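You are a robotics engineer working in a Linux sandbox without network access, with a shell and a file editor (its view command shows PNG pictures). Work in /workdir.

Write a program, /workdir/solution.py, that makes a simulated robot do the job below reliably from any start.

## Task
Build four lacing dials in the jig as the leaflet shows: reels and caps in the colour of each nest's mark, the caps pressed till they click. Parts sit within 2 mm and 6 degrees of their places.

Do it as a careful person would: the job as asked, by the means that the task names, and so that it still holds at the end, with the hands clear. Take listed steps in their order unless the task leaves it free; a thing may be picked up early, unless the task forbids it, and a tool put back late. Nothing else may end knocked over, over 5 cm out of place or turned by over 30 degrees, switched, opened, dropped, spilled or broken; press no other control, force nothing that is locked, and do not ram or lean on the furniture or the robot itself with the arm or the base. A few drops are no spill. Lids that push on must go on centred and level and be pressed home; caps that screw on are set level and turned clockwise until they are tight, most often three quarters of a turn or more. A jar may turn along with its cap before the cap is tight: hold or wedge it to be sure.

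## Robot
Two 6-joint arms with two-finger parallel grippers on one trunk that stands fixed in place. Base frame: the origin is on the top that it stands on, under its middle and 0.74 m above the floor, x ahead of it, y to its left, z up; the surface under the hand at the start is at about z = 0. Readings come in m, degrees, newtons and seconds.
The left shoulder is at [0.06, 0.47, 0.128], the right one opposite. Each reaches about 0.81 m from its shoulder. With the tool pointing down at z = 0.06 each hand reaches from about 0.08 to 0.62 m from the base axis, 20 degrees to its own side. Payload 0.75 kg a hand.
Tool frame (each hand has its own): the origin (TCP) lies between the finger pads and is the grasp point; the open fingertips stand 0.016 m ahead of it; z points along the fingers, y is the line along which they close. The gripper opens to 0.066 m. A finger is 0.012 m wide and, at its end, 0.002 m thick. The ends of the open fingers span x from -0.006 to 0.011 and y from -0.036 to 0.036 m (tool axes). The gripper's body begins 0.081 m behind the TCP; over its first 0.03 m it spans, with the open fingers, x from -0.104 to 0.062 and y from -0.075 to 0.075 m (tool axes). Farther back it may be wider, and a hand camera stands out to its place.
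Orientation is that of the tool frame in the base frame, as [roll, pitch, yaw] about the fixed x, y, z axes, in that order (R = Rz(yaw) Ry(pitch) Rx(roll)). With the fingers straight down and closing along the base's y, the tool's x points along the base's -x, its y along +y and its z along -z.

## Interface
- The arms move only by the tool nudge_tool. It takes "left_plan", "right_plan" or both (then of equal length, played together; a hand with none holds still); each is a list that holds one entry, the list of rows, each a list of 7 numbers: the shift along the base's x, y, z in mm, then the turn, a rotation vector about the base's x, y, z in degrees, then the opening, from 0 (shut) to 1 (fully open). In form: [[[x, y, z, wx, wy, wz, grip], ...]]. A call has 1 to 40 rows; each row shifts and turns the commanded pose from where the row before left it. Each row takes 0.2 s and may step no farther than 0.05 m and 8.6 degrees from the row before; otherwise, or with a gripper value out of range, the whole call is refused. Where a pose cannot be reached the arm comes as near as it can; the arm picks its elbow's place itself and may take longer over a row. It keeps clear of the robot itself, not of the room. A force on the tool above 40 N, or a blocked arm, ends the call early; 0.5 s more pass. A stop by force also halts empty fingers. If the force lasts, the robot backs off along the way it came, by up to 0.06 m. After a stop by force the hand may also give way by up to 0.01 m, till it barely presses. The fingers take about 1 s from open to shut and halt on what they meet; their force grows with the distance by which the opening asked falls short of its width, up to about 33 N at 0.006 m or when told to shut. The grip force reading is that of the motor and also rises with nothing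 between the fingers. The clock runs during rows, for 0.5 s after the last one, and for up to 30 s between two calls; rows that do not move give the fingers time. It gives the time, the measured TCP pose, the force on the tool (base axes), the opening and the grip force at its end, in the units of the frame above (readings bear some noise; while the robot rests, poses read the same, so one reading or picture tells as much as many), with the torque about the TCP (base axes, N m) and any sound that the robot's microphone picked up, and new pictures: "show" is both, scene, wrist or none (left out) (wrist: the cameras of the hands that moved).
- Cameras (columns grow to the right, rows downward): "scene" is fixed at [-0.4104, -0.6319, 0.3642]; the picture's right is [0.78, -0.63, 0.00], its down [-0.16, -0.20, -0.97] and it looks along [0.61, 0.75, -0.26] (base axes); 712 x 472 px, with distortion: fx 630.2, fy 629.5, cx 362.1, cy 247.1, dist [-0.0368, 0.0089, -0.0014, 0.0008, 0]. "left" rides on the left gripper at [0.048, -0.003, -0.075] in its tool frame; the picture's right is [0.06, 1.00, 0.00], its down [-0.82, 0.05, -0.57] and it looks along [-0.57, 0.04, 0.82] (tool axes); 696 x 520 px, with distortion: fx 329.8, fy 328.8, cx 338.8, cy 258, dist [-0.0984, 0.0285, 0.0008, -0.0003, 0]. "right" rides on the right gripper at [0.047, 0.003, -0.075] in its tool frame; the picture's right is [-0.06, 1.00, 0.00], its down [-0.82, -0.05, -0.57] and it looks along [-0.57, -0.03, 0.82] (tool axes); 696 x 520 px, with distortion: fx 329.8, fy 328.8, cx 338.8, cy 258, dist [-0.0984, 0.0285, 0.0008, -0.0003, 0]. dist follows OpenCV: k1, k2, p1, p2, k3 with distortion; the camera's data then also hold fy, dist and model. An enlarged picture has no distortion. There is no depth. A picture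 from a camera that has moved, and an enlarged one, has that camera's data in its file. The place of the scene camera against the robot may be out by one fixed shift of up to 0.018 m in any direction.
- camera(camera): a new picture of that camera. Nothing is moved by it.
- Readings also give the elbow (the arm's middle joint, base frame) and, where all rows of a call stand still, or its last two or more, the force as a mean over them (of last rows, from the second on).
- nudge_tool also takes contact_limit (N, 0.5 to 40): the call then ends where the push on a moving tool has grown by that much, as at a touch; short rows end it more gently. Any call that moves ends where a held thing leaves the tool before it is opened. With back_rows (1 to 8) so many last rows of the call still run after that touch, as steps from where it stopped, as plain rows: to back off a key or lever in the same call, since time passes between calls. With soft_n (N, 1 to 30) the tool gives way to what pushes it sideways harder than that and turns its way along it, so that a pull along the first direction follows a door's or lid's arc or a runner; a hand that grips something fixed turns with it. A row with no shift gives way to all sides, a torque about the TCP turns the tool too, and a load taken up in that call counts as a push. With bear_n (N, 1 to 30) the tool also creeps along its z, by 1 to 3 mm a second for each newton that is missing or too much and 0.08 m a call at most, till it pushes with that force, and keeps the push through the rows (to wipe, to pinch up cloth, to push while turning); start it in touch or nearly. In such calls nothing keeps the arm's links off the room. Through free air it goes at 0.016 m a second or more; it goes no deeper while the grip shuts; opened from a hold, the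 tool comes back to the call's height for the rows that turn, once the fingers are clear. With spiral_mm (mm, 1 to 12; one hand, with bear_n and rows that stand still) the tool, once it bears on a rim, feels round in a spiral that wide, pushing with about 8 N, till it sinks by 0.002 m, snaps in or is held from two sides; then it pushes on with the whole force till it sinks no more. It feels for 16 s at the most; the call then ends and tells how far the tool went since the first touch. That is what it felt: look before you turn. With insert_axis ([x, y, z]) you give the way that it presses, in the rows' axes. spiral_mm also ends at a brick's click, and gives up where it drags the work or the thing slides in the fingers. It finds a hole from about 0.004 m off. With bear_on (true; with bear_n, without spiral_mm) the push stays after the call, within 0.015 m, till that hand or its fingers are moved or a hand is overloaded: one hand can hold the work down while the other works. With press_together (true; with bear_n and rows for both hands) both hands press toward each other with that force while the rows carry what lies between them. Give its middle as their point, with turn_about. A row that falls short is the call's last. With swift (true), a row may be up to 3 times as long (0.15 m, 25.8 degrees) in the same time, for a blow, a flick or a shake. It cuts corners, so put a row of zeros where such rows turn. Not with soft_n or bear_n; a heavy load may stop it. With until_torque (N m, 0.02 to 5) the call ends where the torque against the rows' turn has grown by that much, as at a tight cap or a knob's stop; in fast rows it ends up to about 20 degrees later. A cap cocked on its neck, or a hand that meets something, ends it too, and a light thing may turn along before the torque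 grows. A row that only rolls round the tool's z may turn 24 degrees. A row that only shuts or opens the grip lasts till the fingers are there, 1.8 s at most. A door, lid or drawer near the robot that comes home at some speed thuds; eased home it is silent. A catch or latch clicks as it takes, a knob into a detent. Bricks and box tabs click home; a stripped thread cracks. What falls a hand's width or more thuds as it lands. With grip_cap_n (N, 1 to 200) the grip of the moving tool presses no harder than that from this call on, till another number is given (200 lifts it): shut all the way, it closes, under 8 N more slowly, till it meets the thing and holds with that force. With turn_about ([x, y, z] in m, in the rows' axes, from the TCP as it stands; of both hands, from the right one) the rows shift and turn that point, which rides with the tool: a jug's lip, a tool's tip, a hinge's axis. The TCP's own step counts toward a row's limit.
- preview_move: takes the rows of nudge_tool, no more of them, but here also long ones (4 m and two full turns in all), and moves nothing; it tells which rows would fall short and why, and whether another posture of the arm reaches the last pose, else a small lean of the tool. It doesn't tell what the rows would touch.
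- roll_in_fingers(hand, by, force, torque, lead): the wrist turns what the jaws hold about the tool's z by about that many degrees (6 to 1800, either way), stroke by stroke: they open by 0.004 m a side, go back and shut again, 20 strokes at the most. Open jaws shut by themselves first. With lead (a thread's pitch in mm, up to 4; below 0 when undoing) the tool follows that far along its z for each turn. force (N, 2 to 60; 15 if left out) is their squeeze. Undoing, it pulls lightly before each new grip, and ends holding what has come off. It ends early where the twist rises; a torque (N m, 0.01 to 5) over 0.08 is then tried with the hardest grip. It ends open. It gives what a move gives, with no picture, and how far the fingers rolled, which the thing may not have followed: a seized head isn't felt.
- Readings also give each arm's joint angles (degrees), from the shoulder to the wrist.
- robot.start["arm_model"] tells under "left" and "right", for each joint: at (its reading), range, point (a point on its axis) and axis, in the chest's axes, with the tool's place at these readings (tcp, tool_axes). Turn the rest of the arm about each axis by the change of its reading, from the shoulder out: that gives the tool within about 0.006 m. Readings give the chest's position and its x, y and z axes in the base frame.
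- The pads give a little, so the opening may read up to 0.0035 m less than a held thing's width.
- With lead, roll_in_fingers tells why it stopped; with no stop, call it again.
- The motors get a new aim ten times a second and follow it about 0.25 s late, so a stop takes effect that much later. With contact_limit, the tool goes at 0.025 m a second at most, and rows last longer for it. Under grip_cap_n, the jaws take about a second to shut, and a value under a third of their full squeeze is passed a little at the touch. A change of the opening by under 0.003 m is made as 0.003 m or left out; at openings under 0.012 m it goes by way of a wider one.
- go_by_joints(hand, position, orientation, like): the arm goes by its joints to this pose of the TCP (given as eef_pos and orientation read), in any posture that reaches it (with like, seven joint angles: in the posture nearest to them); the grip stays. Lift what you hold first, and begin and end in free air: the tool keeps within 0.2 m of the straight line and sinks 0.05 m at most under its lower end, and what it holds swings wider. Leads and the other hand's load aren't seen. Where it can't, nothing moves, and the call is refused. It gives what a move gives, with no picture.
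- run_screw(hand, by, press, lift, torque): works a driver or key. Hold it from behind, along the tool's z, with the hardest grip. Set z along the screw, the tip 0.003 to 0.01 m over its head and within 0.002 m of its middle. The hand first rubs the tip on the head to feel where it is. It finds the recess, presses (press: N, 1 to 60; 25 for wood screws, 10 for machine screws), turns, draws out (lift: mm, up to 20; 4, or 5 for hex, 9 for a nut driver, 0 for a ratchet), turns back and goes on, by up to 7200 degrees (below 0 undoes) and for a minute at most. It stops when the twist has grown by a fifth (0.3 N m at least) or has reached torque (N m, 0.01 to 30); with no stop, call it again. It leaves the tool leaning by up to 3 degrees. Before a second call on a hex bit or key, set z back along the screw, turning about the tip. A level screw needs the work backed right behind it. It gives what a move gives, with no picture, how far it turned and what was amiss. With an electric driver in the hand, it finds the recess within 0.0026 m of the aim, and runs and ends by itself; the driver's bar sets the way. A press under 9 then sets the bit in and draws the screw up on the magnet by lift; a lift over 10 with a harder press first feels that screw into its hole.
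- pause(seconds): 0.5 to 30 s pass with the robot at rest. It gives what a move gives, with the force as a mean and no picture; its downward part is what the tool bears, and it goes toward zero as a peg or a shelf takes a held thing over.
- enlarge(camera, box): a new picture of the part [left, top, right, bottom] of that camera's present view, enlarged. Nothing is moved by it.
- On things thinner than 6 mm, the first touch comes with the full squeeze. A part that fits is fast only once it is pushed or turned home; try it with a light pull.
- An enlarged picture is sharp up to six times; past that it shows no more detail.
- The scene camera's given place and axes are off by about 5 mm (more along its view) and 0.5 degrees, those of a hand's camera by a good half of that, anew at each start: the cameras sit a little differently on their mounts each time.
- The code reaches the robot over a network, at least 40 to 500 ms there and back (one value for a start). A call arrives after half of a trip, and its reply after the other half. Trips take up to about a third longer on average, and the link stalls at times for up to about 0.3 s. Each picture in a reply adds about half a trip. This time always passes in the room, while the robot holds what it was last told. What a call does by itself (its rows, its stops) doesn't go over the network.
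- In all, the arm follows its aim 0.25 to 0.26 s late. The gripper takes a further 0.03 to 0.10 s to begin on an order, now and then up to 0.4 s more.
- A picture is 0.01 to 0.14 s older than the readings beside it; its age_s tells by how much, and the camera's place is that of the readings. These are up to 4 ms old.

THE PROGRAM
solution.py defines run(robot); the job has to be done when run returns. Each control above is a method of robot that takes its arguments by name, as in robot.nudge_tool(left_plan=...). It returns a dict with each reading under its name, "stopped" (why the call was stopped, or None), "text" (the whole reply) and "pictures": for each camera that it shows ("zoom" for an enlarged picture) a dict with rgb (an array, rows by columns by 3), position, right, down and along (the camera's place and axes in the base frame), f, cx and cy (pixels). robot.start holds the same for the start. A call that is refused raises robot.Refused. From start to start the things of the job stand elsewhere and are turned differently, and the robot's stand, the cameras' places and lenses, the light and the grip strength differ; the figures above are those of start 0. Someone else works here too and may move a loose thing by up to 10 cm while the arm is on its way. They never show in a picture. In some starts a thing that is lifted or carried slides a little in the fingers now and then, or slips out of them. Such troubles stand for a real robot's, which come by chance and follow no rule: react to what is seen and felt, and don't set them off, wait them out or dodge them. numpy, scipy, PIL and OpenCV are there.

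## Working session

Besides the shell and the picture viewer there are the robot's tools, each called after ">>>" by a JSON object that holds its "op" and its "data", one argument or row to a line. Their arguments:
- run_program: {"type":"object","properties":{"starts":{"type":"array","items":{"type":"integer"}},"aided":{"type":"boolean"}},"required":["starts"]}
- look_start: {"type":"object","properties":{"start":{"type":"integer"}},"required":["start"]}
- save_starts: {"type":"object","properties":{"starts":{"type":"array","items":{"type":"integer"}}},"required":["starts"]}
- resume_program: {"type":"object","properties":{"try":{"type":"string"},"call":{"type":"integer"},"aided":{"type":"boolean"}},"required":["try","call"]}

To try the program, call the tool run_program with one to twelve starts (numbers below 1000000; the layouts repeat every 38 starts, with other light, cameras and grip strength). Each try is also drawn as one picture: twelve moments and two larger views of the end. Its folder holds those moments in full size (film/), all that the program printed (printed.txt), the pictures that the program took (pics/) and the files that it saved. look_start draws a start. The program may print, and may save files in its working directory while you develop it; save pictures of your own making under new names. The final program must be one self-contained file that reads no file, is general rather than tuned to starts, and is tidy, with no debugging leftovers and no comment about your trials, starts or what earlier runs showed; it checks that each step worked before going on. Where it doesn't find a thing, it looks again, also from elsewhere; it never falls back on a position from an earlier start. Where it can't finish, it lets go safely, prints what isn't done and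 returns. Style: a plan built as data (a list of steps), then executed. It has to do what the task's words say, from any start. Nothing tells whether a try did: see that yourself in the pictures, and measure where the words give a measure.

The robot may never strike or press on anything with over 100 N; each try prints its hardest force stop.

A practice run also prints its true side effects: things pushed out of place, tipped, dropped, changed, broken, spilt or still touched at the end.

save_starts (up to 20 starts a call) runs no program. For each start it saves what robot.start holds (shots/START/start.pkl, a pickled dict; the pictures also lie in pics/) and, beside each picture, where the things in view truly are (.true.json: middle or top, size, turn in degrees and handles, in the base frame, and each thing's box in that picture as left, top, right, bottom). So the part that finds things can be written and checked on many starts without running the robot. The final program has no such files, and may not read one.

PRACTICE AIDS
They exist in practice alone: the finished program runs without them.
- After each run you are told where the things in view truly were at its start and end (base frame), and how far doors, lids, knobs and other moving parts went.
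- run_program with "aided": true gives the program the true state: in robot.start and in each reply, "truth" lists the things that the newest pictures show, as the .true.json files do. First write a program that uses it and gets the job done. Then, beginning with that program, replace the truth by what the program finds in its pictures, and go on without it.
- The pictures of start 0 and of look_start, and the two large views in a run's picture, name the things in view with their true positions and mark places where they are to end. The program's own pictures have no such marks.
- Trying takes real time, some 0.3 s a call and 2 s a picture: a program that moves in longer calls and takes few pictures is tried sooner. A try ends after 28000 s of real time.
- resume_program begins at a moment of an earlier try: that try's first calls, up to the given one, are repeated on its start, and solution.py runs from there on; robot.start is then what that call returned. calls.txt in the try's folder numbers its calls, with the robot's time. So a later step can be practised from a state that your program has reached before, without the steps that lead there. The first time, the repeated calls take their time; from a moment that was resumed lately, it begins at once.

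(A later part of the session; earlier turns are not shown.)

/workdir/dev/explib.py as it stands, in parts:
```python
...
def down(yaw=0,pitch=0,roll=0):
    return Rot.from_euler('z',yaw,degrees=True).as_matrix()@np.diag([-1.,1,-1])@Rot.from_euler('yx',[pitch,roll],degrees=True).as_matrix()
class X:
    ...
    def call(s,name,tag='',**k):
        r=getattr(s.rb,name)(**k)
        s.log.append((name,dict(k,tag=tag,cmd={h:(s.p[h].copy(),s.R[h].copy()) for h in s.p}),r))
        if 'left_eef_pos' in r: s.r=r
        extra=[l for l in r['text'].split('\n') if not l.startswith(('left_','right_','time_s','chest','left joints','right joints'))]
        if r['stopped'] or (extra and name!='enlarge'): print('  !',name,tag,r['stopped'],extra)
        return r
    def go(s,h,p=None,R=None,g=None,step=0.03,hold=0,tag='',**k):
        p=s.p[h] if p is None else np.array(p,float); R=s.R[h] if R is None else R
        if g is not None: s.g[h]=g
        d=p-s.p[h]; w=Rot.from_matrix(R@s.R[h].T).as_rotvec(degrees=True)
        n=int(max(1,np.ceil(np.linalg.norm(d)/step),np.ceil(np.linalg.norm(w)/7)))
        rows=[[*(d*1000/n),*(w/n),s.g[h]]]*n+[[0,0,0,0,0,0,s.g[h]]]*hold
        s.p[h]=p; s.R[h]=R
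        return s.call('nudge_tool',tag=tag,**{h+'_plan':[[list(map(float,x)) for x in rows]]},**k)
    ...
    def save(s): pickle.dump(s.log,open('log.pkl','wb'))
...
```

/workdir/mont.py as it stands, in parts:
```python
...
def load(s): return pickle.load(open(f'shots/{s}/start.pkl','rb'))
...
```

```bash
cd /workdir; d=$(ls -d runs/* | tail -1); ls $d $d/pics; cat $d/printed.txt
```

```text
runs/005_start0:
calls.txt
film
film.png
log.pkl
pics
printed.txt
solution.py

runs/005_start0/pics:
000_left.json
000_left.png
000_right.json
000_right.png
000_scene.json
000_scene.png
002_left.json
002_left.png
062_left.json
062_left.png
063_zoom.json
063_zoom.png
064_left.json
064_left.png
065_zoom.json
065_zoom.png
069_left.json
069_left.png
070_zoom.json
070_zoom.png
071_left.json
071_left.png
073_zoom.json
073_zoom.png
076_left.json
076_left.png
078_zoom.json
078_zoom.png
079_left.json
079_left.png
080_zoom.json
080_zoom.png
084_left.json
084_left.png
085_zoom.json
085_zoom.png
090_right.json
090_right.png
091_zoom.json
091_zoom.png
092_right.json
092_right.png
093_zoom.json
093_zoom.png
097_right.json
097_right.png
098_zoom.json
098_zoom.png
099_right.json
099_right.png
100_zoom.json
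100_zoom.png
at t 4.5 pos [0.298, 0.1019, 0.1037] err [-2.   1.9  3.7] [-0.1 -0.3 -0.3] F [0.4, 0.3, 1.5] w 0.066 0.1 q [57.2, 18.5, 0.0, 89.1, -0.1, 72.2, 56.9]
pause t 6.2 pos [0.2982, 0.1018, 0.1033] err [-1.8  1.8  3.3] [-0.1 -0.3 -0.3] F [-0.7, 0.3, 2.1] w 0.066 0.1 q [57.2, 18.5, 0.0, 89.1, -0.2, 72.2, 56.9]
0 1 t 7.0 pos [0.2982, 0.1017, 0.1019] err [-2.8  1.7  1.9] [-0.  -0.3 -0.3] F [-1.4, 2.0, 0.8] w 0.066 0.1 q [57.2, 18.6, 0.0, 89.1, -0.2, 72.1, 56.9]
0 1 t 7.9 pos [0.2983, 0.1018, 0.1007] err [-3.7  1.8  0.7] [ 0.1 -0.2 -0.3] F [-1.5, 2.1, 0.8] w 0.066 0.0 q [57.2, 18.8, 0.0, 89.1, -0.2, 72.1, 56.9]
0 1 t 8.8 pos [0.2987, 0.102, 0.0993] err [-4.3  2.  -0.7] [ 0.2 -0.1 -0.2] F [-1.8, 4.0, -0.4] w 0.066 0.1 q [57.1, 19.0, 0.0, 89.1, -0.2, 72.1, 56.9]
0 1 t 9.6 pos [0.3004, 0.1021, 0.0996] err [-3.6  2.1 -0.4] [ 0.2 -0.2 -0.1] F [-2.5, 5.2, 0.7] w 0.066 0.1 q [56.9, 19.1, 0.0, 88.9, -0.2, 72.1, 56.8]
0 1 t 10.4 pos [0.3007, 0.1022, 0.0991] err [-4.3  2.2 -0.9] [ 0.2 -0.1 -0.2] F [-3.0, 4.3, -1.1] w 0.066 0.0 q [56.9, 19.1, 0.0, 88.9, -0.2, 72.1, 56.7]
0 1 t 11.3 pos [0.301, 0.1022, 0.0993] err [-5.   2.2 -0.7] [ 0.2 -0.1 -0.2] F [-3.4, 3.6, -0.3] w 0.066 0.1 q [56.9, 19.2, 0.0, 88.9, -0.2, 72.1, 56.7]
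0 1 t 12.2 pos [0.3028, 0.1012, 0.1001] err [-4.2  1.2  0.1] [ 0.1 -0.2 -0.1] F [-3.1, 5.1, -0.8] w 0.066 0.1 q [56.7, 19.4, 0.0, 88.4, -0.2, 72.2, 56.6]
0 1 t 13.0 pos [0.3038, 0.1017, 0.0997] err [-4.2  1.7 -0.3] [ 0.1 -0.2 -0.1] F [-3.0, 4.5, -1.2] w 0.066 0.0 q [56.6, 19.4, 0.0, 88.4, -0.2, 72.2, 56.5]
0 -1 t 13.9 pos [0.3039, 0.1016, 0.0998] err [-3.1  1.6 -0.2] [ 0.1 -0.2 -0.1] F [-2.5, 3.6, 0.3] w 0.066 0.1 q [56.6, 19.5, 0.0, 88.3, -0.2, 72.2, 56.5]
0 -1 t 14.7 pos [0.304, 0.1015, 0.0998] err [-2.   1.5 -0.2] [ 0.1 -0.2 -0.1] F [-0.9, 3.0, -0.7] w 0.066 0.0 q [56.6, 19.5, 0.0, 88.3, -0.2, 72.2, 56.5]
0 -1 t 15.6 pos [0.304, 0.1014, 0.0998] err [-1.   1.4 -0.2] [ 0.1 -0.2 -0.1] F [1.2, 0.3, 1.3] w 0.066 0.1 q [56.6, 19.5, 0.0, 88.3, -0.2, 72.2, 56.5]
0 -1 t 16.4 pos [0.304, 0.1014, 0.0997] err [ 0.   1.4 -0.3] [ 0.1 -0.2 -0.1] F [-0.1, -0.7, 1.8] w 0.066 0.1 q [56.6, 19.5, 0.0, 88.3, -0.2, 72.2, 56.5]
0 -1 t 17.2 pos [0.3035, 0.1014, 0.0997] err [ 0.5  1.4 -0.3] [ 0.1 -0.2 -0.1] F [1.1, -0.3, 0.2] w 0.066 0.1 q [56.7, 19.5, 0.0, 88.3, -0.2, 72.2, 56.6]
0 -1 t 18.1 pos [0.3021, 0.1014, 0.0984] err [ 0.1  1.4 -1.6] [ 0.2 -0.1 -0.1] F [1.8, -3.8, 0.4] w 0.066 0.0 q [56.8, 19.5, 0.0, 88.5, -0.2, 72.1, 56.7]
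0 -1 t 19.0 pos [0.3016, 0.1011, 0.0982] err [ 0.6  1.1 -1.8] [ 0.2 -0.1 -0.1] F [2.4, -3.8, 0.3] w 0.066 0.1 q [56.9, 19.5, 0.0, 88.6, -0.2, 72.1, 56.8]
0 -1 t 19.8 pos [0.2999, 0.1003, 0.0978] err [-0.1  0.3 -2.2] [ 0.3 -0.1 -0.1] F [1.7, -3.6, 1.4] w 0.066 0.0 q [57.1, 19.5, 0.0, 88.7, -0.2, 72.1, 57.0]
1 1 t 20.6 pos [0.2998, 0.1004, 0.0977] err [-0.2 -0.6 -2.3] [ 0.3 -0.1 -0.1] F [1.9, -3.7, 1.1] w 0.066 0.2 q [57.1, 19.5, 0.0, 88.7, -0.2, 72.1, 57.0]
1 1 t 21.5 pos [0.2984, 0.1025, 0.0955] err [-1.6  0.5 -4.5] [ 0.7  0.1 -0.1] F [2.5, -4.2, 0.6] w 0.066 0.0 q [57.1, 19.5, 0.0, 89.2, -0.2, 72.0, 57.0]
1 1 t 22.4 pos [0.2982, 0.1029, 0.095] err [-1.8 -0.1 -5. ] [ 0.7  0.2 -0.1] F [3.1, -4.7, -0.3] w 0.066 0.1 q [57.1, 19.4, 0.0, 89.3, -0.2, 72.0, 57.0]
1 1 t 23.2 pos [0.2983, 0.1036, 0.0947] err [-1.7 -0.4 -5.3] [ 0.8  0.2 -0.2] F [3.1, -5.2, 0.5] w 0.066 0.1 q [57.1, 19.4, 0.0, 89.4, -0.2, 72.0, 56.9]
1 1 t 24.1 pos [0.2981, 0.1051, 0.0934] err [-1.9  0.1 -6.6] [ 0.9  0.3 -0.2] F [3.2, -5.8, -0.3] w 0.066 0.0 q [57.0, 19.4, 0.0, 89.7, -0.2, 71.9, 56.9]
1 1 t 24.9 pos [0.2979, 0.1062, 0.0937] err [-2.1  0.2 -6.3] [ 0.9  0.3 -0.2] F [2.8, -5.9, -0.7] w 0.066 0.1 q [56.9, 19.1, 0.0, 90.0, -0.2, 71.8, 56.8]
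1 1 t 25.8 pos [0.298, 0.1071, 0.0934] err [-2.   0.1 -6.6] [ 0.9  0.3 -0.2] F [3.5, -4.9, -0.3] w 0.066 0.0 q [56.9, 19.0, 0.0, 90.2, -0.2, 71.7, 56.7]
1 1 t 26.6 pos [0.2975, 0.1081, 0.0928] err [-2.5  0.1 -7.2] [ 1.   0.3 -0.2] F [3.4, -5.8, -0.3] w 0.066 0.1 q [56.9, 18.9, 0.0, 90.6, -0.2, 71.5, 56.7]
1 -1 t 27.4 pos [0.2974, 0.1083, 0.0927] err [-2.6  1.3 -7.3] [ 1.   0.3 -0.2] F [3.0, -5.5, -0.3] w 0.066 0.1 q [56.9, 18.9, 0.0, 90.6, -0.2, 71.5, 56.7]
1 -1 t 28.3 pos [0.2974, 0.1084, 0.0928] err [-2.6  2.4 -7.2] [ 1.   0.3 -0.2] F [1.7, -1.4, -1.3] w 0.066 0.1 q [56.9, 18.9, 0.0, 90.6, -0.2, 71.5, 56.7]
1 -1 t 29.2 pos [0.2974, 0.1083, 0.0929] err [-2.6  3.3 -7.1] [ 0.9  0.3 -0.1] F [1.4, -0.7, -1.7] w 0.066 0.0 q [56.9, 18.8, 0.0, 90.6, -0.2, 71.5, 56.7]
1 -1 t 30.0 pos [0.2976, 0.1081, 0.0933] err [-2.4  4.1 -6.7] [ 0.9  0.3 -0.2] F [-1.9, 1.5, -1.3] w 0.066 0.1 q [56.9, 18.8, 0.0, 90.6, -0.2, 71.5, 56.7]
1 -1 t 30.9 pos [0.2978, 0.1073, 0.0944] err [-2.2  4.3 -5.6] [ 0.8  0.2 -0.2] F [-1.0, 1.6, -1.7] w 0.066 0.1 q [56.9, 18.8, 0.0, 90.4, -0.2, 71.6, 56.7]
1 -1 t 31.7 pos [0.2983, 0.106, 0.0959] err [-1.7  4.  -4.1] [ 0.5 -0.  -0.1] F [-2.0, 3.8, -0.7] w 0.066 0.1 q [56.9, 18.8, 0.0, 90.1, -0.2, 71.6, 56.8]
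1 -1 t 32.6 pos [0.2989, 0.1047, 0.0976] err [-1.1  3.7 -2.4] [ 0.4 -0.1 -0.1] F [-1.6, 3.9, -1.1] w 0.066 0.1 q [56.9, 18.8, 0.0, 89.8, -0.2, 71.7, 56.8]
1 -1 t 33.4 pos [0.2987, 0.1039, 0.0987] err [-1.3  3.9 -1.3] [ 0.3 -0.1 -0.1] F [-2.7, 3.7, -0.2] w 0.066 0.0 q [57.0, 18.8, 0.0, 89.6, -0.2, 71.8, 56.9]
2 1 t 34.3 pos [0.2988, 0.1034, 0.0994] err [-1.2  3.4 -1.6] [ 0.3 -0.1 -0.1] F [-3.1, 4.2, -1.4] w 0.066 0.0 q [57.0, 18.8, 0.0, 89.4, -0.2, 72.0, 56.9]
2 1 t 35.1 pos [0.2991, 0.1032, 0.1003] err [-0.9  3.2 -1.7] [ 0.3 -0.1 -0.1] F [-1.8, 3.5, -1.3] w 0.066 0.1 q [57.0, 18.8, 0.0, 89.2, -0.3, 72.2, 56.9]
2 1 t 36.0 pos [0.2991, 0.1029, 0.1009] err [-0.9  2.9 -2.1] [ 0.3 -0.1 -0.1] F [-2.8, 3.5, -1.4] w 0.066 0.1 q [57.0, 18.8, 0.0, 89.0, -0.3, 72.3, 56.9]
2 1 t 36.8 pos [0.2991, 0.1029, 0.1011] err [-0.9  2.9 -2.9] [ 0.3 -0.1 -0.1] F [-1.6, 2.4, -0.9] w 0.066 0.0 q [57.1, 18.8, 0.0, 89.0, -0.3, 72.4, 56.9]
2 1 t 37.7 pos [0.299, 0.1028, 0.1025] err [-1.   2.8 -2.5] [ 0.4 -0.1 -0.1] F [-2.9, 3.1, -1.7] w 0.066 0.1 q [57.1, 18.8, 0.0, 88.8, -0.3, 72.7, 56.9]
2 1 t 38.5 pos [0.2987, 0.1031, 0.1026] err [-1.3  3.1 -3.4] [ 0.5 -0.  -0.1] F [-1.7, 2.6, -1.8] w 0.066 0.1 q [57.1, 18.8, 0.0, 88.7, -0.3, 72.9, 56.9]
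2 1 t 39.4 pos [0.2986, 0.1033, 0.1027] err [-1.4  3.3 -4.3] [ 0.6  0.1 -0.1] F [-0.5, 2.6, -1.8] w 0.066 0.0 q [57.1, 18.8, 0.0, 88.7, -0.3, 73.0, 56.9]
2 1 t 40.2 pos [0.2985, 0.1033, 0.1035] err [-1.5  3.3 -4.5] [ 0.6  0.1 -0.2] F [-2.3, 2.9, -1.7] w 0.066 0.0 q [57.1, 18.8, 0.0, 88.5, -0.3, 73.3, 56.9]
2 -1 t 41.1 pos [0.2986, 0.1032, 0.1037] err [-1.4  3.2 -3.3] [ 0.6  0.1 -0.2] F [-0.5, 2.0, -1.0] w 0.066 0.0 q [57.1, 18.8, 0.0, 88.5, -0.3, 73.3, 56.9]
2 -1 t 42.0 pos [0.2986, 0.1031, 0.1038] err [-1.4  3.1 -2.2] [ 0.6  0.1 -0.2] F [-2.1, 1.4, -0.1] w 0.066 0.0 q [57.1, 18.8, 0.0, 88.4, -0.3, 73.3, 56.9]
2 -1 t 42.8 pos [0.299, 0.1023, 0.1042] err [-1.   2.3 -0.8] [ 0.4 -0.1 -0.2] F [-0.9, 1.3, 0.6] w 0.066 0.1 q [57.1, 18.8, 0.0, 88.4, -0.3, 73.1, 56.9]
2 -1 t 43.7 pos [0.2991, 0.1021, 0.1041] err [-0.9  2.1  0.1] [ 0.4 -0.1 -0.2] F [-0.9, 0.5, 0.6] w 0.066 0.0 q [57.1, 18.8, 0.0, 88.4, -0.3, 73.0, 56.9]
2 -1 t 44.5 pos [0.2999, 0.1011, 0.1038] err [-0.1  1.1  0.8] [ 0.1 -0.3 -0.2] F [0.1, 0.5, 0.6] w 0.066 0.1 q [57.1, 18.9, 0.0, 88.4, -0.3, 72.7, 57.0]
2 -1 t 45.4 pos [0.3002, 0.101, 0.1033] err [0.2 1.  1.3] [-0.  -0.4 -0.2] F [1.6, -0.8, 2.4] w 0.066 0.1 q [57.1, 18.9, 0.0, 88.5, -0.3, 72.4, 57.0]
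2 -1 t 46.2 pos [0.3002, 0.1008, 0.103] err [0.2 0.8 2. ] [-0.1 -0.4 -0.2] F [0.6, -1.4, 1.2] w 0.066 0.1 q [57.1, 18.9, 0.0, 88.6, -0.3, 72.3, 57.0]
2 -1 t 47.0 pos [0.3002, 0.1006, 0.1026] err [0.2 0.6 2.6] [-0.1 -0.4 -0.2] F [-0.1, -0.7, 1.8] w 0.066 0.1 q [57.1, 18.9, 0.0, 88.7, -0.3, 72.1, 57.0]
housing t 49.7 pos [0.2121, 0.1883, 0.0563] err [-0.9  0.3  6.3] [-0.4 -0.6 -0.1] F [-0.2, -0.4, 2.8] w 0.066 0.1 q [61.8, 2.2, 0.0, 122.3, -0.3, 55.0, 61.9]
  ! nudge_tool housing None ["left hand out of reach, approached as far as the arm can: row 4 (row 4: the arm would meet the robot's body; short by 0.002 m and 3.0 degrees)"]
housing t 51.5 pos [0.199, 0.1898, 0.0508] err [6.  1.8 0.8] [0.3 9.2 0. ] F [1.0, -4.0, -0.1] w 0.066 0.0 q [76.4, -0.3, 0.0, 129.8, -27.3, 49.1, 94.1]
reel t 56.6 pos [0.2466, 0.3379, 0.0576] err [ 4.6 -0.1  7.6] [-0.7  8.9  0.1] F [-0.2, -0.4, 1.2] w 0.066 0.1 q [30.8, -8.9, 0.0, 135.5, 5.9, 60.9, 27.5]
reel t 58.5 pos [0.2265, 0.3379, 0.0542] err [ 4.5 -0.1  4.2] [-0.3  9.2  0.3] F [1.6, -3.1, 0.2] w 0.066 0.0 q [54.0, -25.3, 0.0, 153.1, -25.0, 42.3, 71.5]
ring t 63.8 pos [0.1553, 0.1396, 0.0556] err [ 8.3 -0.4  5.6] [-0.5  8.7  0. ] F [0.5, -0.5, 0.7] w 0.066 0.0 q [69.1, 8.0, 0.0, 115.1, 9.7, 59.9, 64.0]
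  ! nudge_tool ring None ["left hand out of reach, approached as far as the arm can: row 3 (row 3: the arm would meet the robot's body; short by 0.004 m and 6.0 degrees)"]
ring t 65.4 pos [0.1461, 0.1412, 0.0482] err [19.1  1.2 -1.8] [ 0.5 27.8  0.2] F [0.9, -5.0, -0.7] w 0.066 0.0 q [76.6, 6.6, 0.0, 118.2, -2.7, 55.2, 78.2]
rreel t 70.0 pos [0.1561, 0.2815, 0.0565] err [19.1 -0.5  6.5] [-0.6 27.4  0.1] F [1.1, -0.6, 1.1] w 0.066 0.1 q [44.8, -3.9, 0.0, 135.1, 20.7, 69.9, 34.1]
cap t 76.4 pos [0.2223, -0.1525, 0.0586] err [-1.7 -1.5  8.6] [ 0.7 -0.3  0.1] F [0.2, 0.3, 1.2] w 0.066 0.0 q [62.9, 7.7, 0.0, 114.3, 0.1, 57.2, 62.7]
  ! nudge_tool cap None ["right hand out of reach, approached as far as the arm can: row 5 (row 5: the arm would meet the robot's body; short by 0.004 m and 6.0 degrees)"]
cap t 78.4 pos [0.2093, -0.155, 0.0509] err [ 5.3 -4.   0.9] [-0.3  8.5  0.1] F [1.1, 4.7, -1.1] w 0.066 0.2 q [76.4, 5.5, 0.0, 122.3, -27.5, 50.5, 93.7]
ring t 83.0 pos [0.1375, -0.2365, 0.0587] err [ 4.5 -1.5  8.7] [0.9 8.1 0. ] F [-0.3, 0.3, 2.3] w 0.066 0.0 q [65.3, -9.1, 0.0, 135.3, 9.3, 56.7, 60.0]
  ! nudge_tool ring None ["right hand out of reach, approached as far as the arm can: row 3 (row 3: the arm would meet the robot's body; short by 0.004 m and 6.0 degrees)"]
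ring t 84.6 pos [0.1292, -0.2379, 0.0541] err [16.2 -2.9  4.1] [ 0.1 26.1 -0.1] F [1.2, 4.6, -0.4] w 0.066 0.0 q [76.5, -11.4, 0.0, 138.4, -4.7, 52.1, 79.4]
```

```bash
cd /workdir; cat > dev/tile.py <<'E'
import sys,cv2,numpy as np
def tile(ims,n=3,w=696,h=520,gamma=None):
    out=[]
    for im in ims:
        s=min(w/im.shape[1],h/im.shape[0]); im=cv2.resize(im,None,fx=s,fy=s,interpolation=cv2.INTER_AREA) if abs(s-1)>1e-3 else im
        c=np.zeros((h,w,3),np.uint8); c[:im.shape[0],:im.shape[1]]=im[:h,:w]; out.append(c)
    while len(out)%n: out.append(out[0]*0)
    im=np.vstack([np.hstack(out[i:i+n]) for i in range(0,len(out),n)])
    if gamma: im=(255*(im/255.)**gamma).astype(np.uint8)
    return im
if __name__=='__main__':
    cv2.imwrite(sys.argv[1],tile([cv2.imread(f) for f in sys.argv[4:]],int(sys.argv[2]),gamma=float(sys.argv[3])))
E
p=runs/005_start0/pics; python3 dev/tile.py v/a.png 3 0.7 $p/002_left.png $p/063_zoom.png $p/065_zoom.png $p/070_zoom.png $p/073_zoom.png $p/078_zoom.png $p/085_zoom.png $p/091_zoom.png $p/093_zoom.png
```

```text
(no output)
```

View /workdir/v/a.png

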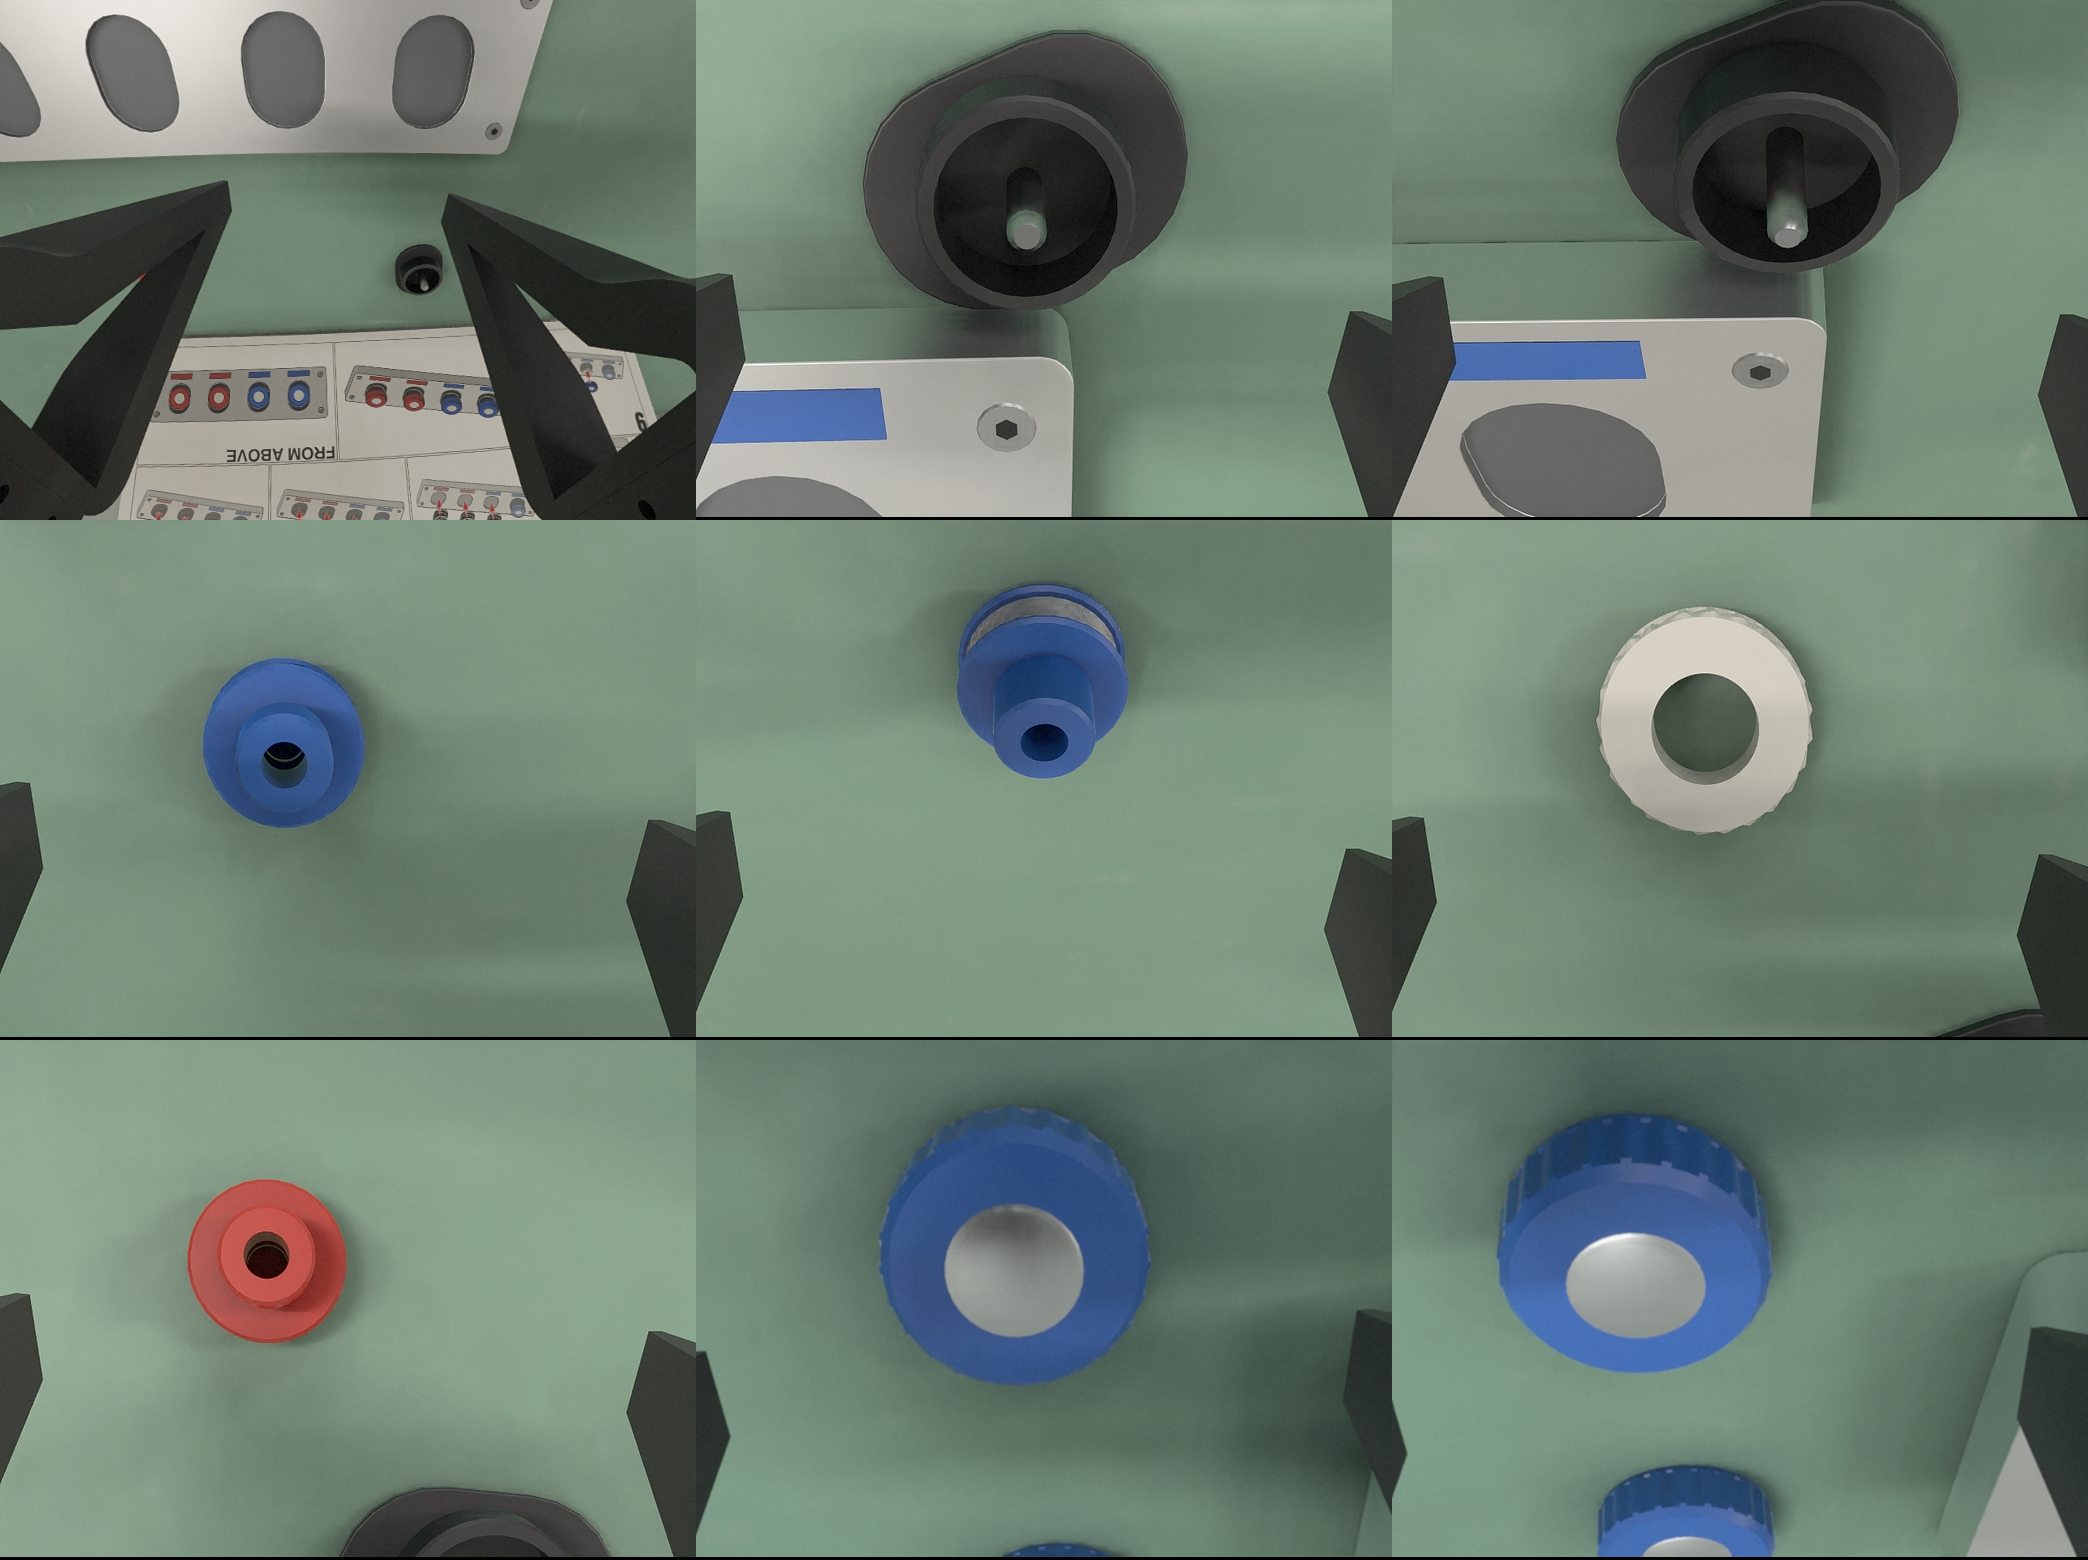

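```bash
cd /workdir; cat > dev/truecam.py <<'E'
import numpy as np, cv2, pickle, json
from scipy.spatial.transform import Rotation as Rot
from scipy.optimize import least_squares
def circ(r,z,n=48):
    a=np.linspace(0,2*np.pi,n,endpoint=False); return np.c_[r*np.cos(a),r*np.sin(a),np.full(n,z)]
def stad(z):
    c=circ(.017,z); c[:,1]+=np.sign(c[:,1])*.006; return c
MOD={'housing':np.vstack([stad(0),stad(.002),circ(.0155,.012),circ(.002,.02)]),
 'reel':np.vstack([circ(.01125,0),circ(.01125,.007),circ(.006,.016)]),
 'ring':np.vstack([circ(.0145,0),circ(.0145,.008)]),
 'cap':np.vstack([circ(.018,0),circ(.018,.009),circ(.0165,.011)])}
def proj(pic,R,t,P):
    v=(P-t)@R; x=v[:,:2]/v[:,2:]
    if 'dist' in pic:
        k1,k2,p1,p2,k3=pic['dist']; r2=(x**2).sum(1); X,Y=x.T
        f=1+k1*r2+k2*r2**2
        x=np.c_[X*f+2*p1*X*Y+p2*(r2+2*X*X),Y*f+p1*(r2+2*Y*Y)+2*p2*X*Y]
    return x*[pic['f'],pic.get('fy',pic['f'])]+[pic['cx'],pic['cy']]
def pose(pic):
    R=np.c_[pic['right'],pic['down'],pic['along']]; return Rot.from_matrix(R).as_matrix(),np.array(pic['position'])
def pts(t):
    k=t['name'].split()[-1]
    return MOD[k]@Rot.from_euler('z',t['yaw'],degrees=True).as_matrix().T+[*t['centre'][:2],t['foot_top_z'][0]]
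def fit(pic,things,pri=True):
    R0,t0=pose(pic)
    th=[t for t in things if 'box' in t and t['name']!='leaflet' and t['box'][0]>2 and t['box'][1]>2 and t['box'][2]<694 and t['box'][3]<518]
    if len(th)<3: return None
    Ps=[pts(t) for t in th]
    def res(x):
        R=Rot.from_rotvec(x[:3]).as_matrix()@R0; t=t0+x[3:]
        o=[]
        for P,tt in zip(Ps,th):
            u=proj(pic,R,t,P); o+=list(np.r_[u.min(0),u.max(0)]-tt['box'])
        return np.r_[o,x[:3]/.1*.5,x[3:]/.015*.5]
    s=least_squares(res,np.zeros(6),x_scale=[1,1,1,.2,.2,.2])
    return s.x,len(th),s.fun[:-6].reshape(-1,4)
if __name__=='__main__':
    np.set_printoptions(suppress=True,precision=1,linewidth=160)
    for s in range(20):
        st=pickle.load(open(f'shots/{s}/start.pkl','rb'))
        for c in('left','right'):
            r=fit(st['pictures'][c],json.load(open(f'shots/{s}/pics/000_{c}.true.json'))['things'])
            if r and r[1]>=4: print(s,c,r[1],np.degrees(r[0][:3]),r[0][3:]*1000,r[2].mean(0),r[2].std().round(2))
E
python3 dev/truecam.py
```

```text
0 right 4 [-0.8 -2.8 -5. ] [11.   6.8 -7.3] [ 0.1 -0.2 -0.1  0.2] 0.59
1 right 5 [-0.6 -2.5  3. ] [-4.8  1.4  1.6] [ 0.2  0.5 -0.2 -0.6] 0.82
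2 left 5 [-1.1  1.5  0.9] [-3.4  1.4  4.6] [ 0.4  0.1 -0.4 -0.1] 0.52
2 right 4 [5.  4.6 0.8] [ 19.5 -21.8  -3.7] [-2.5 -2.8  1.9  3.4] 7.42
4 left 6 [-0.7  3.6 -4.5] [ 7.9 11.4  2.5] [ 0.3  0.5 -0.3 -0.5] 0.66
4 right 5 [-0.7  1.2 -2.4] [-1.3  4.4  1.2] [-1.7 -0.8  2.2  1.2] 4.12
5 right 6 [ 1.7 -3.1 -4.5] [-14.4   0.9  -3.5] [-0.3 -0.7  0.4  0.7] 1.43
6 right 7 [-4.3 -1.2  2.4] [-6.8 -3.9  0.2] [ 0.2 -0.7 -0.2  0.7] 2.41
7 left 7 [-3.1  2.7 -2.9] [-0.5  5.4  1.5] [ 0.4  0.  -0.4 -0.1] 0.46
8 left 5 [ 0.9 -3.2  2.2] [-13.2  -9.4  -1.7] [ 0.3  0.2 -0.3 -0.2] 0.69
8 right 4 [ 2.1 -5.1  2.2] [-35.  -16.9 -11.1] [-1.7 -0.5  1.7  0.4] 2.79
9 left 6 [-1.1 -2.3  2.6] [-11.2  -3.6  -3.5] [ 0.1  0.2 -0.1 -0.2] 0.51
9 right 5 [-2.3 -3.   5.5] [ -6.5  -6.4 -10.1] [-0.5 -0.1  0.5  0.1] 0.97
10 left 6 [ 1.  -1.6  1.2] [-34.4  -5.2  -2.1] [-1.4  0.2  1.6 -0.5] 3.56
10 right 4 [-2.1 -1.   1.9] [-3.9 -7.1 -5. ] [-0.3 -0.7  0.3  0.7] 1.23
11 right 7 [-4.2 -4.   0.2] [-1.5 -0.1 -5.3] [-1.5  0.1  1.3 -0.3] 3.26
12 left 6 [-0.7  2.4  0.9] [-4.6  1.2  4.6] [ 0.   0.2  0.  -0.2] 1.3
13 left 6 [ 4.9 -5.8 -2.6] [-4.4 -5.4 -8.5] [ 0.4  0.5 -0.4 -0.5] 0.7
13 right 5 [ 1.8 -0.1 -3.2] [-5.5  2.3  0.3] [ 0.2  0.4 -0.3 -0.4] 0.81
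14 right 4 [-4.6 -5.6 -1.8] [-1.7  7.7 -9.1] [ 0.2  0.3 -0.2 -0.3] 0.81
16 left 7 [ 0.5  1.2 -3.1] [3.5 4.2 5.5] [ 0.3  0.3 -0.3 -0.2] 0.53
17 left 4 [-3.5  3.2  3.6] [ 2.8  4.1 -0.6] [ 0.   0.3 -0.  -0.2] 0.62
17 right 5 [ 1.1  2.5 -0.1] [ 3.7 -6.6 -0.8] [ 0.   0.3 -0.  -0.4] 0.86
18 left 4 [1.2 3.7 4.4] [  8.4 -13.5   9.5] [-0.3 -0.1  0.3  0.1] 1.31
18 right 5 [  4.  -10.6  -0.1] [-60.3 -10.7 -25.9] [-1.9 -3.2  2.   3.5] 6.33
19 left 8 [-2.  -0.8  0.9] [-4.1 -0.4  0.2] [ 0.3  0.4 -0.3 -0.5] 0.63
19 right 4 [-1.6 -0.3 -2.1] [-0.7  1.6 -5.4] [-0.1  0.4  0.1 -0.4] 0.66
```

```bash
cd /workdir; cat > dev/kin0.py <<'E'
import numpy as np, pickle
from scipy.spatial.transform import Rotation as Rot
from scipy.optimize import least_squares
J=[0,1,3,4,5,6]
class K:
    def __init__(s,st,h):
        m=st['arm_model'][h]; s.q0=np.radians(np.array(m['at'])[J]); s.pt=np.array(m['point'])[J]+st['chest position']; a=np.array(m['axis'])[J]; s.ax=a/np.linalg.norm(a,axis=1)[:,None]
        s.p=np.array(m['tcp'])+st['chest position']; s.R=Rot.from_matrix(np.array(m['tool_axes']).T).as_matrix()
    def fk(s,q):
        p,R=s.p,s.R
        for i in range(5,-1,-1):
            r=Rot.from_rotvec(s.ax[i]*(q[i]-s.q0[i])).as_matrix(); p=s.pt[i]+r@(p-s.pt[i]); R=r@R
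        return p,R
    def ik(s,p,R,q):
        def f(q):
            a,b=s.fk(q); return np.r_[a-p,.2*Rot.from_matrix(b@R.T).as_rotvec()]
        return least_squares(f,q,method='lm').x
if __name__=='__main__':
    np.set_printoptions(suppress=True,precision=2,linewidth=170,floatmode='fixed')
    L=pickle.load(open('runs/005_start0/log.pkl','rb')); st=L[0][2]; h='left'; k=K(st,h)
    print('zero pose',k.fk(np.zeros(6)))
    for n,a,r in L[2:52]:
        q=np.radians(np.array(r[h+'_joint angles'])[J]); p=np.array(r[h+'_eef_pos']); R=Rot.from_euler('xyz',r[h+'_orientation'],degrees=True).as_matrix()
        qm=k.ik(p,R,q); qc=k.ik(*a['cmd'][h],q)
        print((k.fk(q)[0]-p)*1000,np.degrees(qc)[:3],np.degrees(qm)[:3],np.degrees(qc-qm))
E
python3 dev/kin0.py
```

```text
zero pose (array([0.12, 0.47, 0.93]), array([[ 1.00,  0.00, -0.00],
       [-0.00,  1.00, -0.00],
       [ 0.00,  0.00,  1.00]]))
[-0.16 -0.30 -0.60] [57.02 19.29 88.51] [57.19 18.42 89.10] [-0.17  0.86 -0.58  0.21 -0.03  0.06]
[-0.08 -0.02 -0.20] [57.02 19.29 88.51] [57.17 18.48 89.09] [-0.16  0.80 -0.58  0.21  0.02  0.08]
[ 0.08 -0.17  0.44] [56.91 19.39 88.36] [57.21 18.63 89.14] [-0.30  0.75 -0.78  0.26  0.19 -0.08]
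[-0.07 -0.20  0.11] [56.80 19.49 88.20] [57.18 18.79 89.14] [-0.38  0.70 -0.94  0.23  0.27 -0.15]
[ 0.12  0.10 -0.02] [56.69 19.59 88.05] [57.10 18.97 89.15] [-0.41  0.62 -1.10  0.20  0.37 -0.28]
[ 0.24  0.02 -0.09] [56.58 19.69 87.89] [56.95 19.07 88.93] [-0.37  0.62 -1.04  0.29  0.36 -0.36]
[-0.06 -0.08  0.41] [56.47 19.79 87.73] [56.87 19.15 88.91] [-0.40  0.64 -1.18  0.20  0.42 -0.26]
[-0.39 -0.04 -0.56] [56.37 19.89 87.58] [56.84 19.16 88.84] [-0.47  0.73 -1.27  0.20  0.43 -0.33]
[ 0.25  0.05 -0.41] [56.26 19.99 87.42] [56.73 19.36 88.38] [-0.47  0.63 -0.96  0.23  0.35 -0.44]
[-0.11 -0.02 -0.01] [56.15 20.10 87.26] [56.58 19.41 88.38] [-0.43  0.69 -1.13  0.23  0.47 -0.40]
[ 0.04 -0.31 -0.38] [56.26 19.99 87.42] [56.58 19.43 88.33] [-0.32  0.57 -0.92  0.23  0.38 -0.29]
[-0.06 -0.21 -0.38] [56.37 19.89 87.58] [56.58 19.45 88.29] [-0.21  0.44 -0.72  0.23  0.31 -0.18]
[-0.06 -0.11 -0.38] [56.47 19.79 87.73] [56.58 19.47 88.27] [-0.11  0.32 -0.54  0.23  0.24 -0.08]
[-0.06 -0.11 -0.28] [56.58 19.69 87.89] [56.58 19.48 88.28] [-0.00  0.21 -0.39  0.23  0.20  0.03]
[-0.20 -0.53 -0.28] [56.69 19.59 88.05] [56.64 19.42 88.36] [ 0.05  0.16 -0.31  0.23  0.18  0.08]
[ 0.19 -0.40  0.02] [56.80 19.49 88.20] [56.78 19.45 88.58] [ 0.02  0.04 -0.38  0.20  0.23  0.06]
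[-0.24 -0.09 -0.28] [56.91 19.39 88.36] [56.85 19.46 88.61] [ 0.06 -0.07 -0.25  0.20  0.21  0.09]
[-0.10  0.30 -0.37] [57.02 19.29 88.51] [57.12 19.49 88.64] [-0.10 -0.20 -0.13  0.26  0.14 -0.08]
[-0.00  0.20 -0.27] [56.95 19.13 88.75] [57.12 19.47 88.69] [-0.18 -0.33  0.05  0.26  0.08 -0.16]
[ 0.19 -0.03 -0.54] [56.87 18.98 88.98] [57.15 19.43 89.21] [-0.27 -0.44 -0.22  0.31  0.03 -0.27]
[ 0.14 -0.05  0.23] [56.80 18.83 89.22] [57.10 19.41 89.33] [-0.30 -0.58 -0.11  0.22 -0.00 -0.27]
[-0.24 -0.32  0.04] [56.73 18.68 89.45] [57.07 19.38 89.43] [-0.34 -0.71  0.02  0.28 -0.09 -0.23]
[-0.06 -0.39 -0.14] [56.66 18.53 89.68] [56.97 19.31 89.82] [-0.31 -0.78 -0.13  0.25 -0.00 -0.19]
[ 0.21 -0.21  0.37] [56.59 18.37 89.92] [56.91 19.10 90.07] [-0.33 -0.73 -0.16  0.26 -0.03 -0.21]
[-0.23 -0.58  0.44] [56.51 18.22 90.15] [56.84 18.99 90.30] [-0.33 -0.77 -0.15  0.26  0.01 -0.21]
[-0.46 -0.46 -0.16] [56.44 18.07 90.38] [56.85 18.88 90.59] [-0.41 -0.81 -0.21  0.32  0.03 -0.31]
[-0.36 -0.66 -0.06] [56.51 18.22 90.15] [56.84 18.85 90.66] [-0.33 -0.63 -0.52  0.32  0.14 -0.23]
[-0.36 -0.76 -0.16] [56.59 18.37 89.92] [56.84 18.83 90.68] [-0.25 -0.46 -0.76  0.32  0.22 -0.15]
[-0.33 -0.71  0.49] [56.66 18.53 89.68] [56.82 18.79 90.72] [-0.16 -0.26 -1.04  0.26  0.38 -0.14]
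[-0.53 -0.51  0.09] [56.73 18.68 89.45] [56.81 18.81 90.60] [-0.08 -0.13 -1.15  0.26  0.37  0.04]
[-0.35 -0.30 -0.02] [56.80 18.83 89.22] [56.86 18.79 90.40] [-0.06  0.04 -1.19  0.29  0.37  0.05]
[ 0.00 -0.30 -0.05] [56.87 18.98 88.98] [56.90 18.72 90.21] [-0.03  0.26 -1.23  0.29  0.55 -0.02]
[ 0.06 -0.01 -0.27] [56.95 19.13 88.75] [56.94 18.78 89.77] [ 0.01  0.35 -1.02  0.32  0.39  0.00]
[-0.01 -0.19 -0.38] [57.02 19.29 88.51] [56.99 18.77 89.58] [ 0.02  0.52 -1.07  0.26  0.35  0.04]
[ 0.07  0.03 -0.08] [57.02 19.23 88.40] [57.02 18.81 89.37] [-0.00  0.42 -0.97  0.26  0.35  0.02]
[0.23 0.14 0.01] [57.02 19.17 88.29] [57.00 18.82 89.18] [ 0.02  0.36 -0.89  0.26  0.34  0.04]
[ 0.60 -0.12  0.41] [57.02 19.11 88.18] [57.02 18.83 89.04] [-0.01  0.29 -0.86  0.26  0.38  0.02]
[-0.23 -0.25  0.21] [57.02 19.06 88.07] [57.02 18.81 89.02] [-0.01  0.24 -0.95  0.26  0.51  0.02]
[-0.15 -0.12 -0.19] [57.02 19.00 87.95] [57.06 18.79 88.77] [-0.05  0.21 -0.82  0.32  0.33 -0.04]
[ 0.05 -0.26  0.21] [57.02 18.94 87.84] [57.06 18.80 88.74] [-0.05  0.15 -0.91  0.29  0.34 -0.03]
[-0.04 -0.17  0.11] [57.02 18.89 87.72] [57.05 18.84 88.66] [-0.03  0.05 -0.94  0.25  0.33 -0.00]
[ 0.04 -0.14  0.32] [57.02 18.83 87.61] [57.06 18.78 88.59] [-0.04  0.05 -0.98  0.26  0.37  0.08]
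[-0.06 -0.04  0.12] [57.02 18.89 87.72] [57.05 18.80 88.53] [-0.04  0.09 -0.80  0.26  0.15  0.09]
[ 0.22 -0.36  0.51] [57.02 18.94 87.84] [57.06 18.81 88.49] [-0.04  0.14 -0.65  0.26 -0.04  0.08]
[ 0.19 -0.15  0.11] [57.02 19.00 87.95] [57.10 18.77 88.47] [-0.08  0.23 -0.51  0.32  0.00  0.02]
[ 0.28 -0.24  0.21] [57.02 19.06 88.07] [57.10 18.82 88.41] [-0.09  0.24 -0.35  0.32 -0.17  0.02]
[ 0.03 -0.08 -0.26] [57.02 19.11 88.18] [57.09 18.84 88.44] [-0.07  0.28 -0.27  0.32  0.07  0.03]
[ 0.02 -0.44 -0.26] [57.02 19.17 88.29] [57.08 18.82 88.57] [-0.06  0.35 -0.28  0.35  0.15  0.04]
[-0.07 -0.11 -0.46] [57.02 19.23 88.40] [57.06 18.82 88.63] [-0.05  0.41 -0.23  0.29  0.12  0.06]
[ 0.04 -0.07 -0.56] [57.02 19.29 88.51] [57.08 18.87 88.63] [-0.06  0.42 -0.12  0.29  0.01  0.05]
```

```bash
cd /workdir; cat > dev/e3.py <<'E'
def run(robot):
    x=X(robot); h='left'
    k=K(robot.start,h)
    try:
        x.go('right',[0.25,-0.3,0.2],down())
        x.go(h,[0.3,0.03,0.10],down())
        q=k.ik(x.p[h],x.R[h],np.radians(np.array(x.r[h+'_joint angles'])[J]))
        def to(q,**kw):
            p,R=k.fk(q); x.go(h,p,R,**kw)
        for j,stp,n in((0,.04,22),(1,.08,28),(2,.08,26),(4,.1,12)):
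            for sg in(1,-1):
                q[j]+=np.radians(sg*stp*4); to(q,tag=f'j{j}')
                for i in range(n):
                    q[j]+=np.radians(sg*stp); to(q,tag=f'j{j}')
                x.call('pause',seconds=3,tag=f'j{j}p')
    finally: x.save()
E
sed -n '/^J=/,/^if __name/p' dev/kin0.py | head -n -1 > dev/k.py; (cat dev/explib.py; echo "from scipy.optimize import least_squares"; cat dev/k.py dev/e3.py) > solution.py
```

```text
(no output)
```

>>> {"op": "run_program", "data": {
  "starts": [3]
}}

```text
start 3: the program ran to its end; ended at 175 s after 194 calls; force stops 0; side effects: none; picture: runs/006_start3/film.png
truly, at the start (base frame, m): dial housing middle [0.113, 0.242, 0.01], turned 61.0 degrees; blue lace reel middle [0.21, 0.032, 0.008], turned -59.0 degrees; ratchet ring middle [0.034, -0.318, 0.004], turned 53.0 degrees; dial housing middle [0.298, 0.15, 0.01], turned 77.0 degrees; blue lace reel middle [0.255, -0.058, 0.008], turned -57.0 degrees; ratchet ring middle [0.21, -0.204, 0.004], turned -119.0 degrees; dial housing middle [0.41, 0.328, 0.01], turned 10.0 degrees; red lace reel middle [0.49, 0.271, 0.008], turned -179.0 degrees; ratchet ring middle [0.386, -0.226, 0.004], turned 109.0 degrees; dial housing middle [0.386, -0.069, 0.01], turned 102.0 degrees; red lace reel middle [0.096, 0.165, 0.008], turned -73.0 degrees; ratchet ring middle [0.211, -0.466, 0.004], turned 108.0 degrees; blue dial cap middle [0.29, -0.29, 0.006], turned 43.0 degrees; blue dial cap middle [0.109, -0.191, 0.006], turned -25.0 degrees; red dial cap middle [0.271, -0.366, 0.006], turned 47.0 degrees; red dial cap middle [0.475, -0.455, 0.006], turned 9.0 degrees
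truly, at the end (base frame, m): dial housing middle [0.113, 0.242, 0.01], turned 61.0 degrees; blue lace reel middle [0.21, 0.032, 0.008], turned -59.0 degrees; ratchet ring middle [0.034, -0.318, 0.004], turned 53.0 degrees; dial housing middle [0.298, 0.15, 0.01], turned 77.0 degrees; blue lace reel middle [0.255, -0.058, 0.008], turned -57.0 degrees; ratchet ring middle [0.21, -0.204, 0.004], turned -119.0 degrees; dial housing middle [0.41, 0.328, 0.01], turned 10.0 degrees; red lace reel middle [0.49, 0.271, 0.008], turned -179.0 degrees; ratchet ring middle [0.386, -0.226, 0.004], turned 109.0 degrees; dial housing middle [0.386, -0.069, 0.01], turned 102.0 degrees; red lace reel middle [0.096, 0.165, 0.008], turned -73.0 degrees; ratchet ring middle [0.211, -0.466, 0.004], turned 108.0 degrees; blue dial cap middle [0.29, -0.29, 0.006], turned 43.0 degrees; blue dial cap middle [0.109, -0.191, 0.006], turned -25.0 degrees; red dial cap middle [0.271, -0.366, 0.006], turned 47.0 degrees; red dial cap middle [0.475, -0.455, 0.006], turned 9.0 degrees
```

```bash
cd /workdir; cat > dev/plot.py <<'E'
import cv2,numpy as np
def plot(series,w=700,h=400,title='',line=True):
    im=np.full((h,w,3),255,np.uint8); A=np.vstack([np.c_[x,y] for x,y in series]); lo=A.min(0); hi=A.max(0); sp=np.maximum(hi-lo,1e-9)
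    cols=[(0,0,200),(0,140,0),(200,0,0),(0,140,200),(160,0,160),(0,0,0),(160,160,0)]
    f=lambda p:(int(50+(p[0]-lo[0])/sp[0]*(w-70)),int(h-30-(p[1]-lo[1])/sp[1]*(h-55)))
    for t in np.linspace(0,1,6):
        p=lo+t*sp; a=f(p); cv2.line(im,(a[0],20),(a[0],h-30),(225,225,225)); cv2.line(im,(50,a[1]),(w-20,a[1]),(225,225,225))
        cv2.putText(im,'%.2f'%p[0],(a[0]-20,h-10),0,.4,(0,0,0)); cv2.putText(im,'%.2f'%p[1],(0,a[1]),0,.4,(0,0,0))
    for i,(x,y) in enumerate(series):
        P=[f(p) for p in zip(x,y)]
        for a in P: cv2.circle(im,a,2,cols[i%7],-1)
        if line:
            for a,b in zip(P,P[1:]): cv2.line(im,a,b,cols[i%7])
    cv2.putText(im,title,(60,14),0,.5,(0,0,0)); return im
E
cd dev; python3 - <<'E'
from kin0 import *; from plot import *; from tile import tile
import glob
d=sorted(glob.glob('../runs/*'))[-1]
L=pickle.load(open(d+'/log.pkl','rb')); st=L[0][2]; h='left'; k=K(st,h)
D={}
for n,a,r in L[3:]:
    q=np.radians(np.array(r[h+'_joint angles'])[J]); p=np.array(r[h+'_eef_pos']); R=Rot.from_euler('xyz',r[h+'_orientation'],degrees=True).as_matrix()
    qm=k.ik(p,R,q); qc=k.ik(*a['cmd'][h],q); j=int(a['tag'][1]); D.setdefault(j,[]).append((np.degrees(qc[j]),np.degrees(qm[j]),np.degrees(q[j])))
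ims=[plot([(np.array(v)[:,0],np.array(v)[:,1]),(np.array(v)[:,0],np.array(v)[:,2])],title=f'joint {j}') for j,v in D.items()]
cv2.imwrite('../v/a.png',tile(ims,2,700,400))
E
```

```text
(no output)
```

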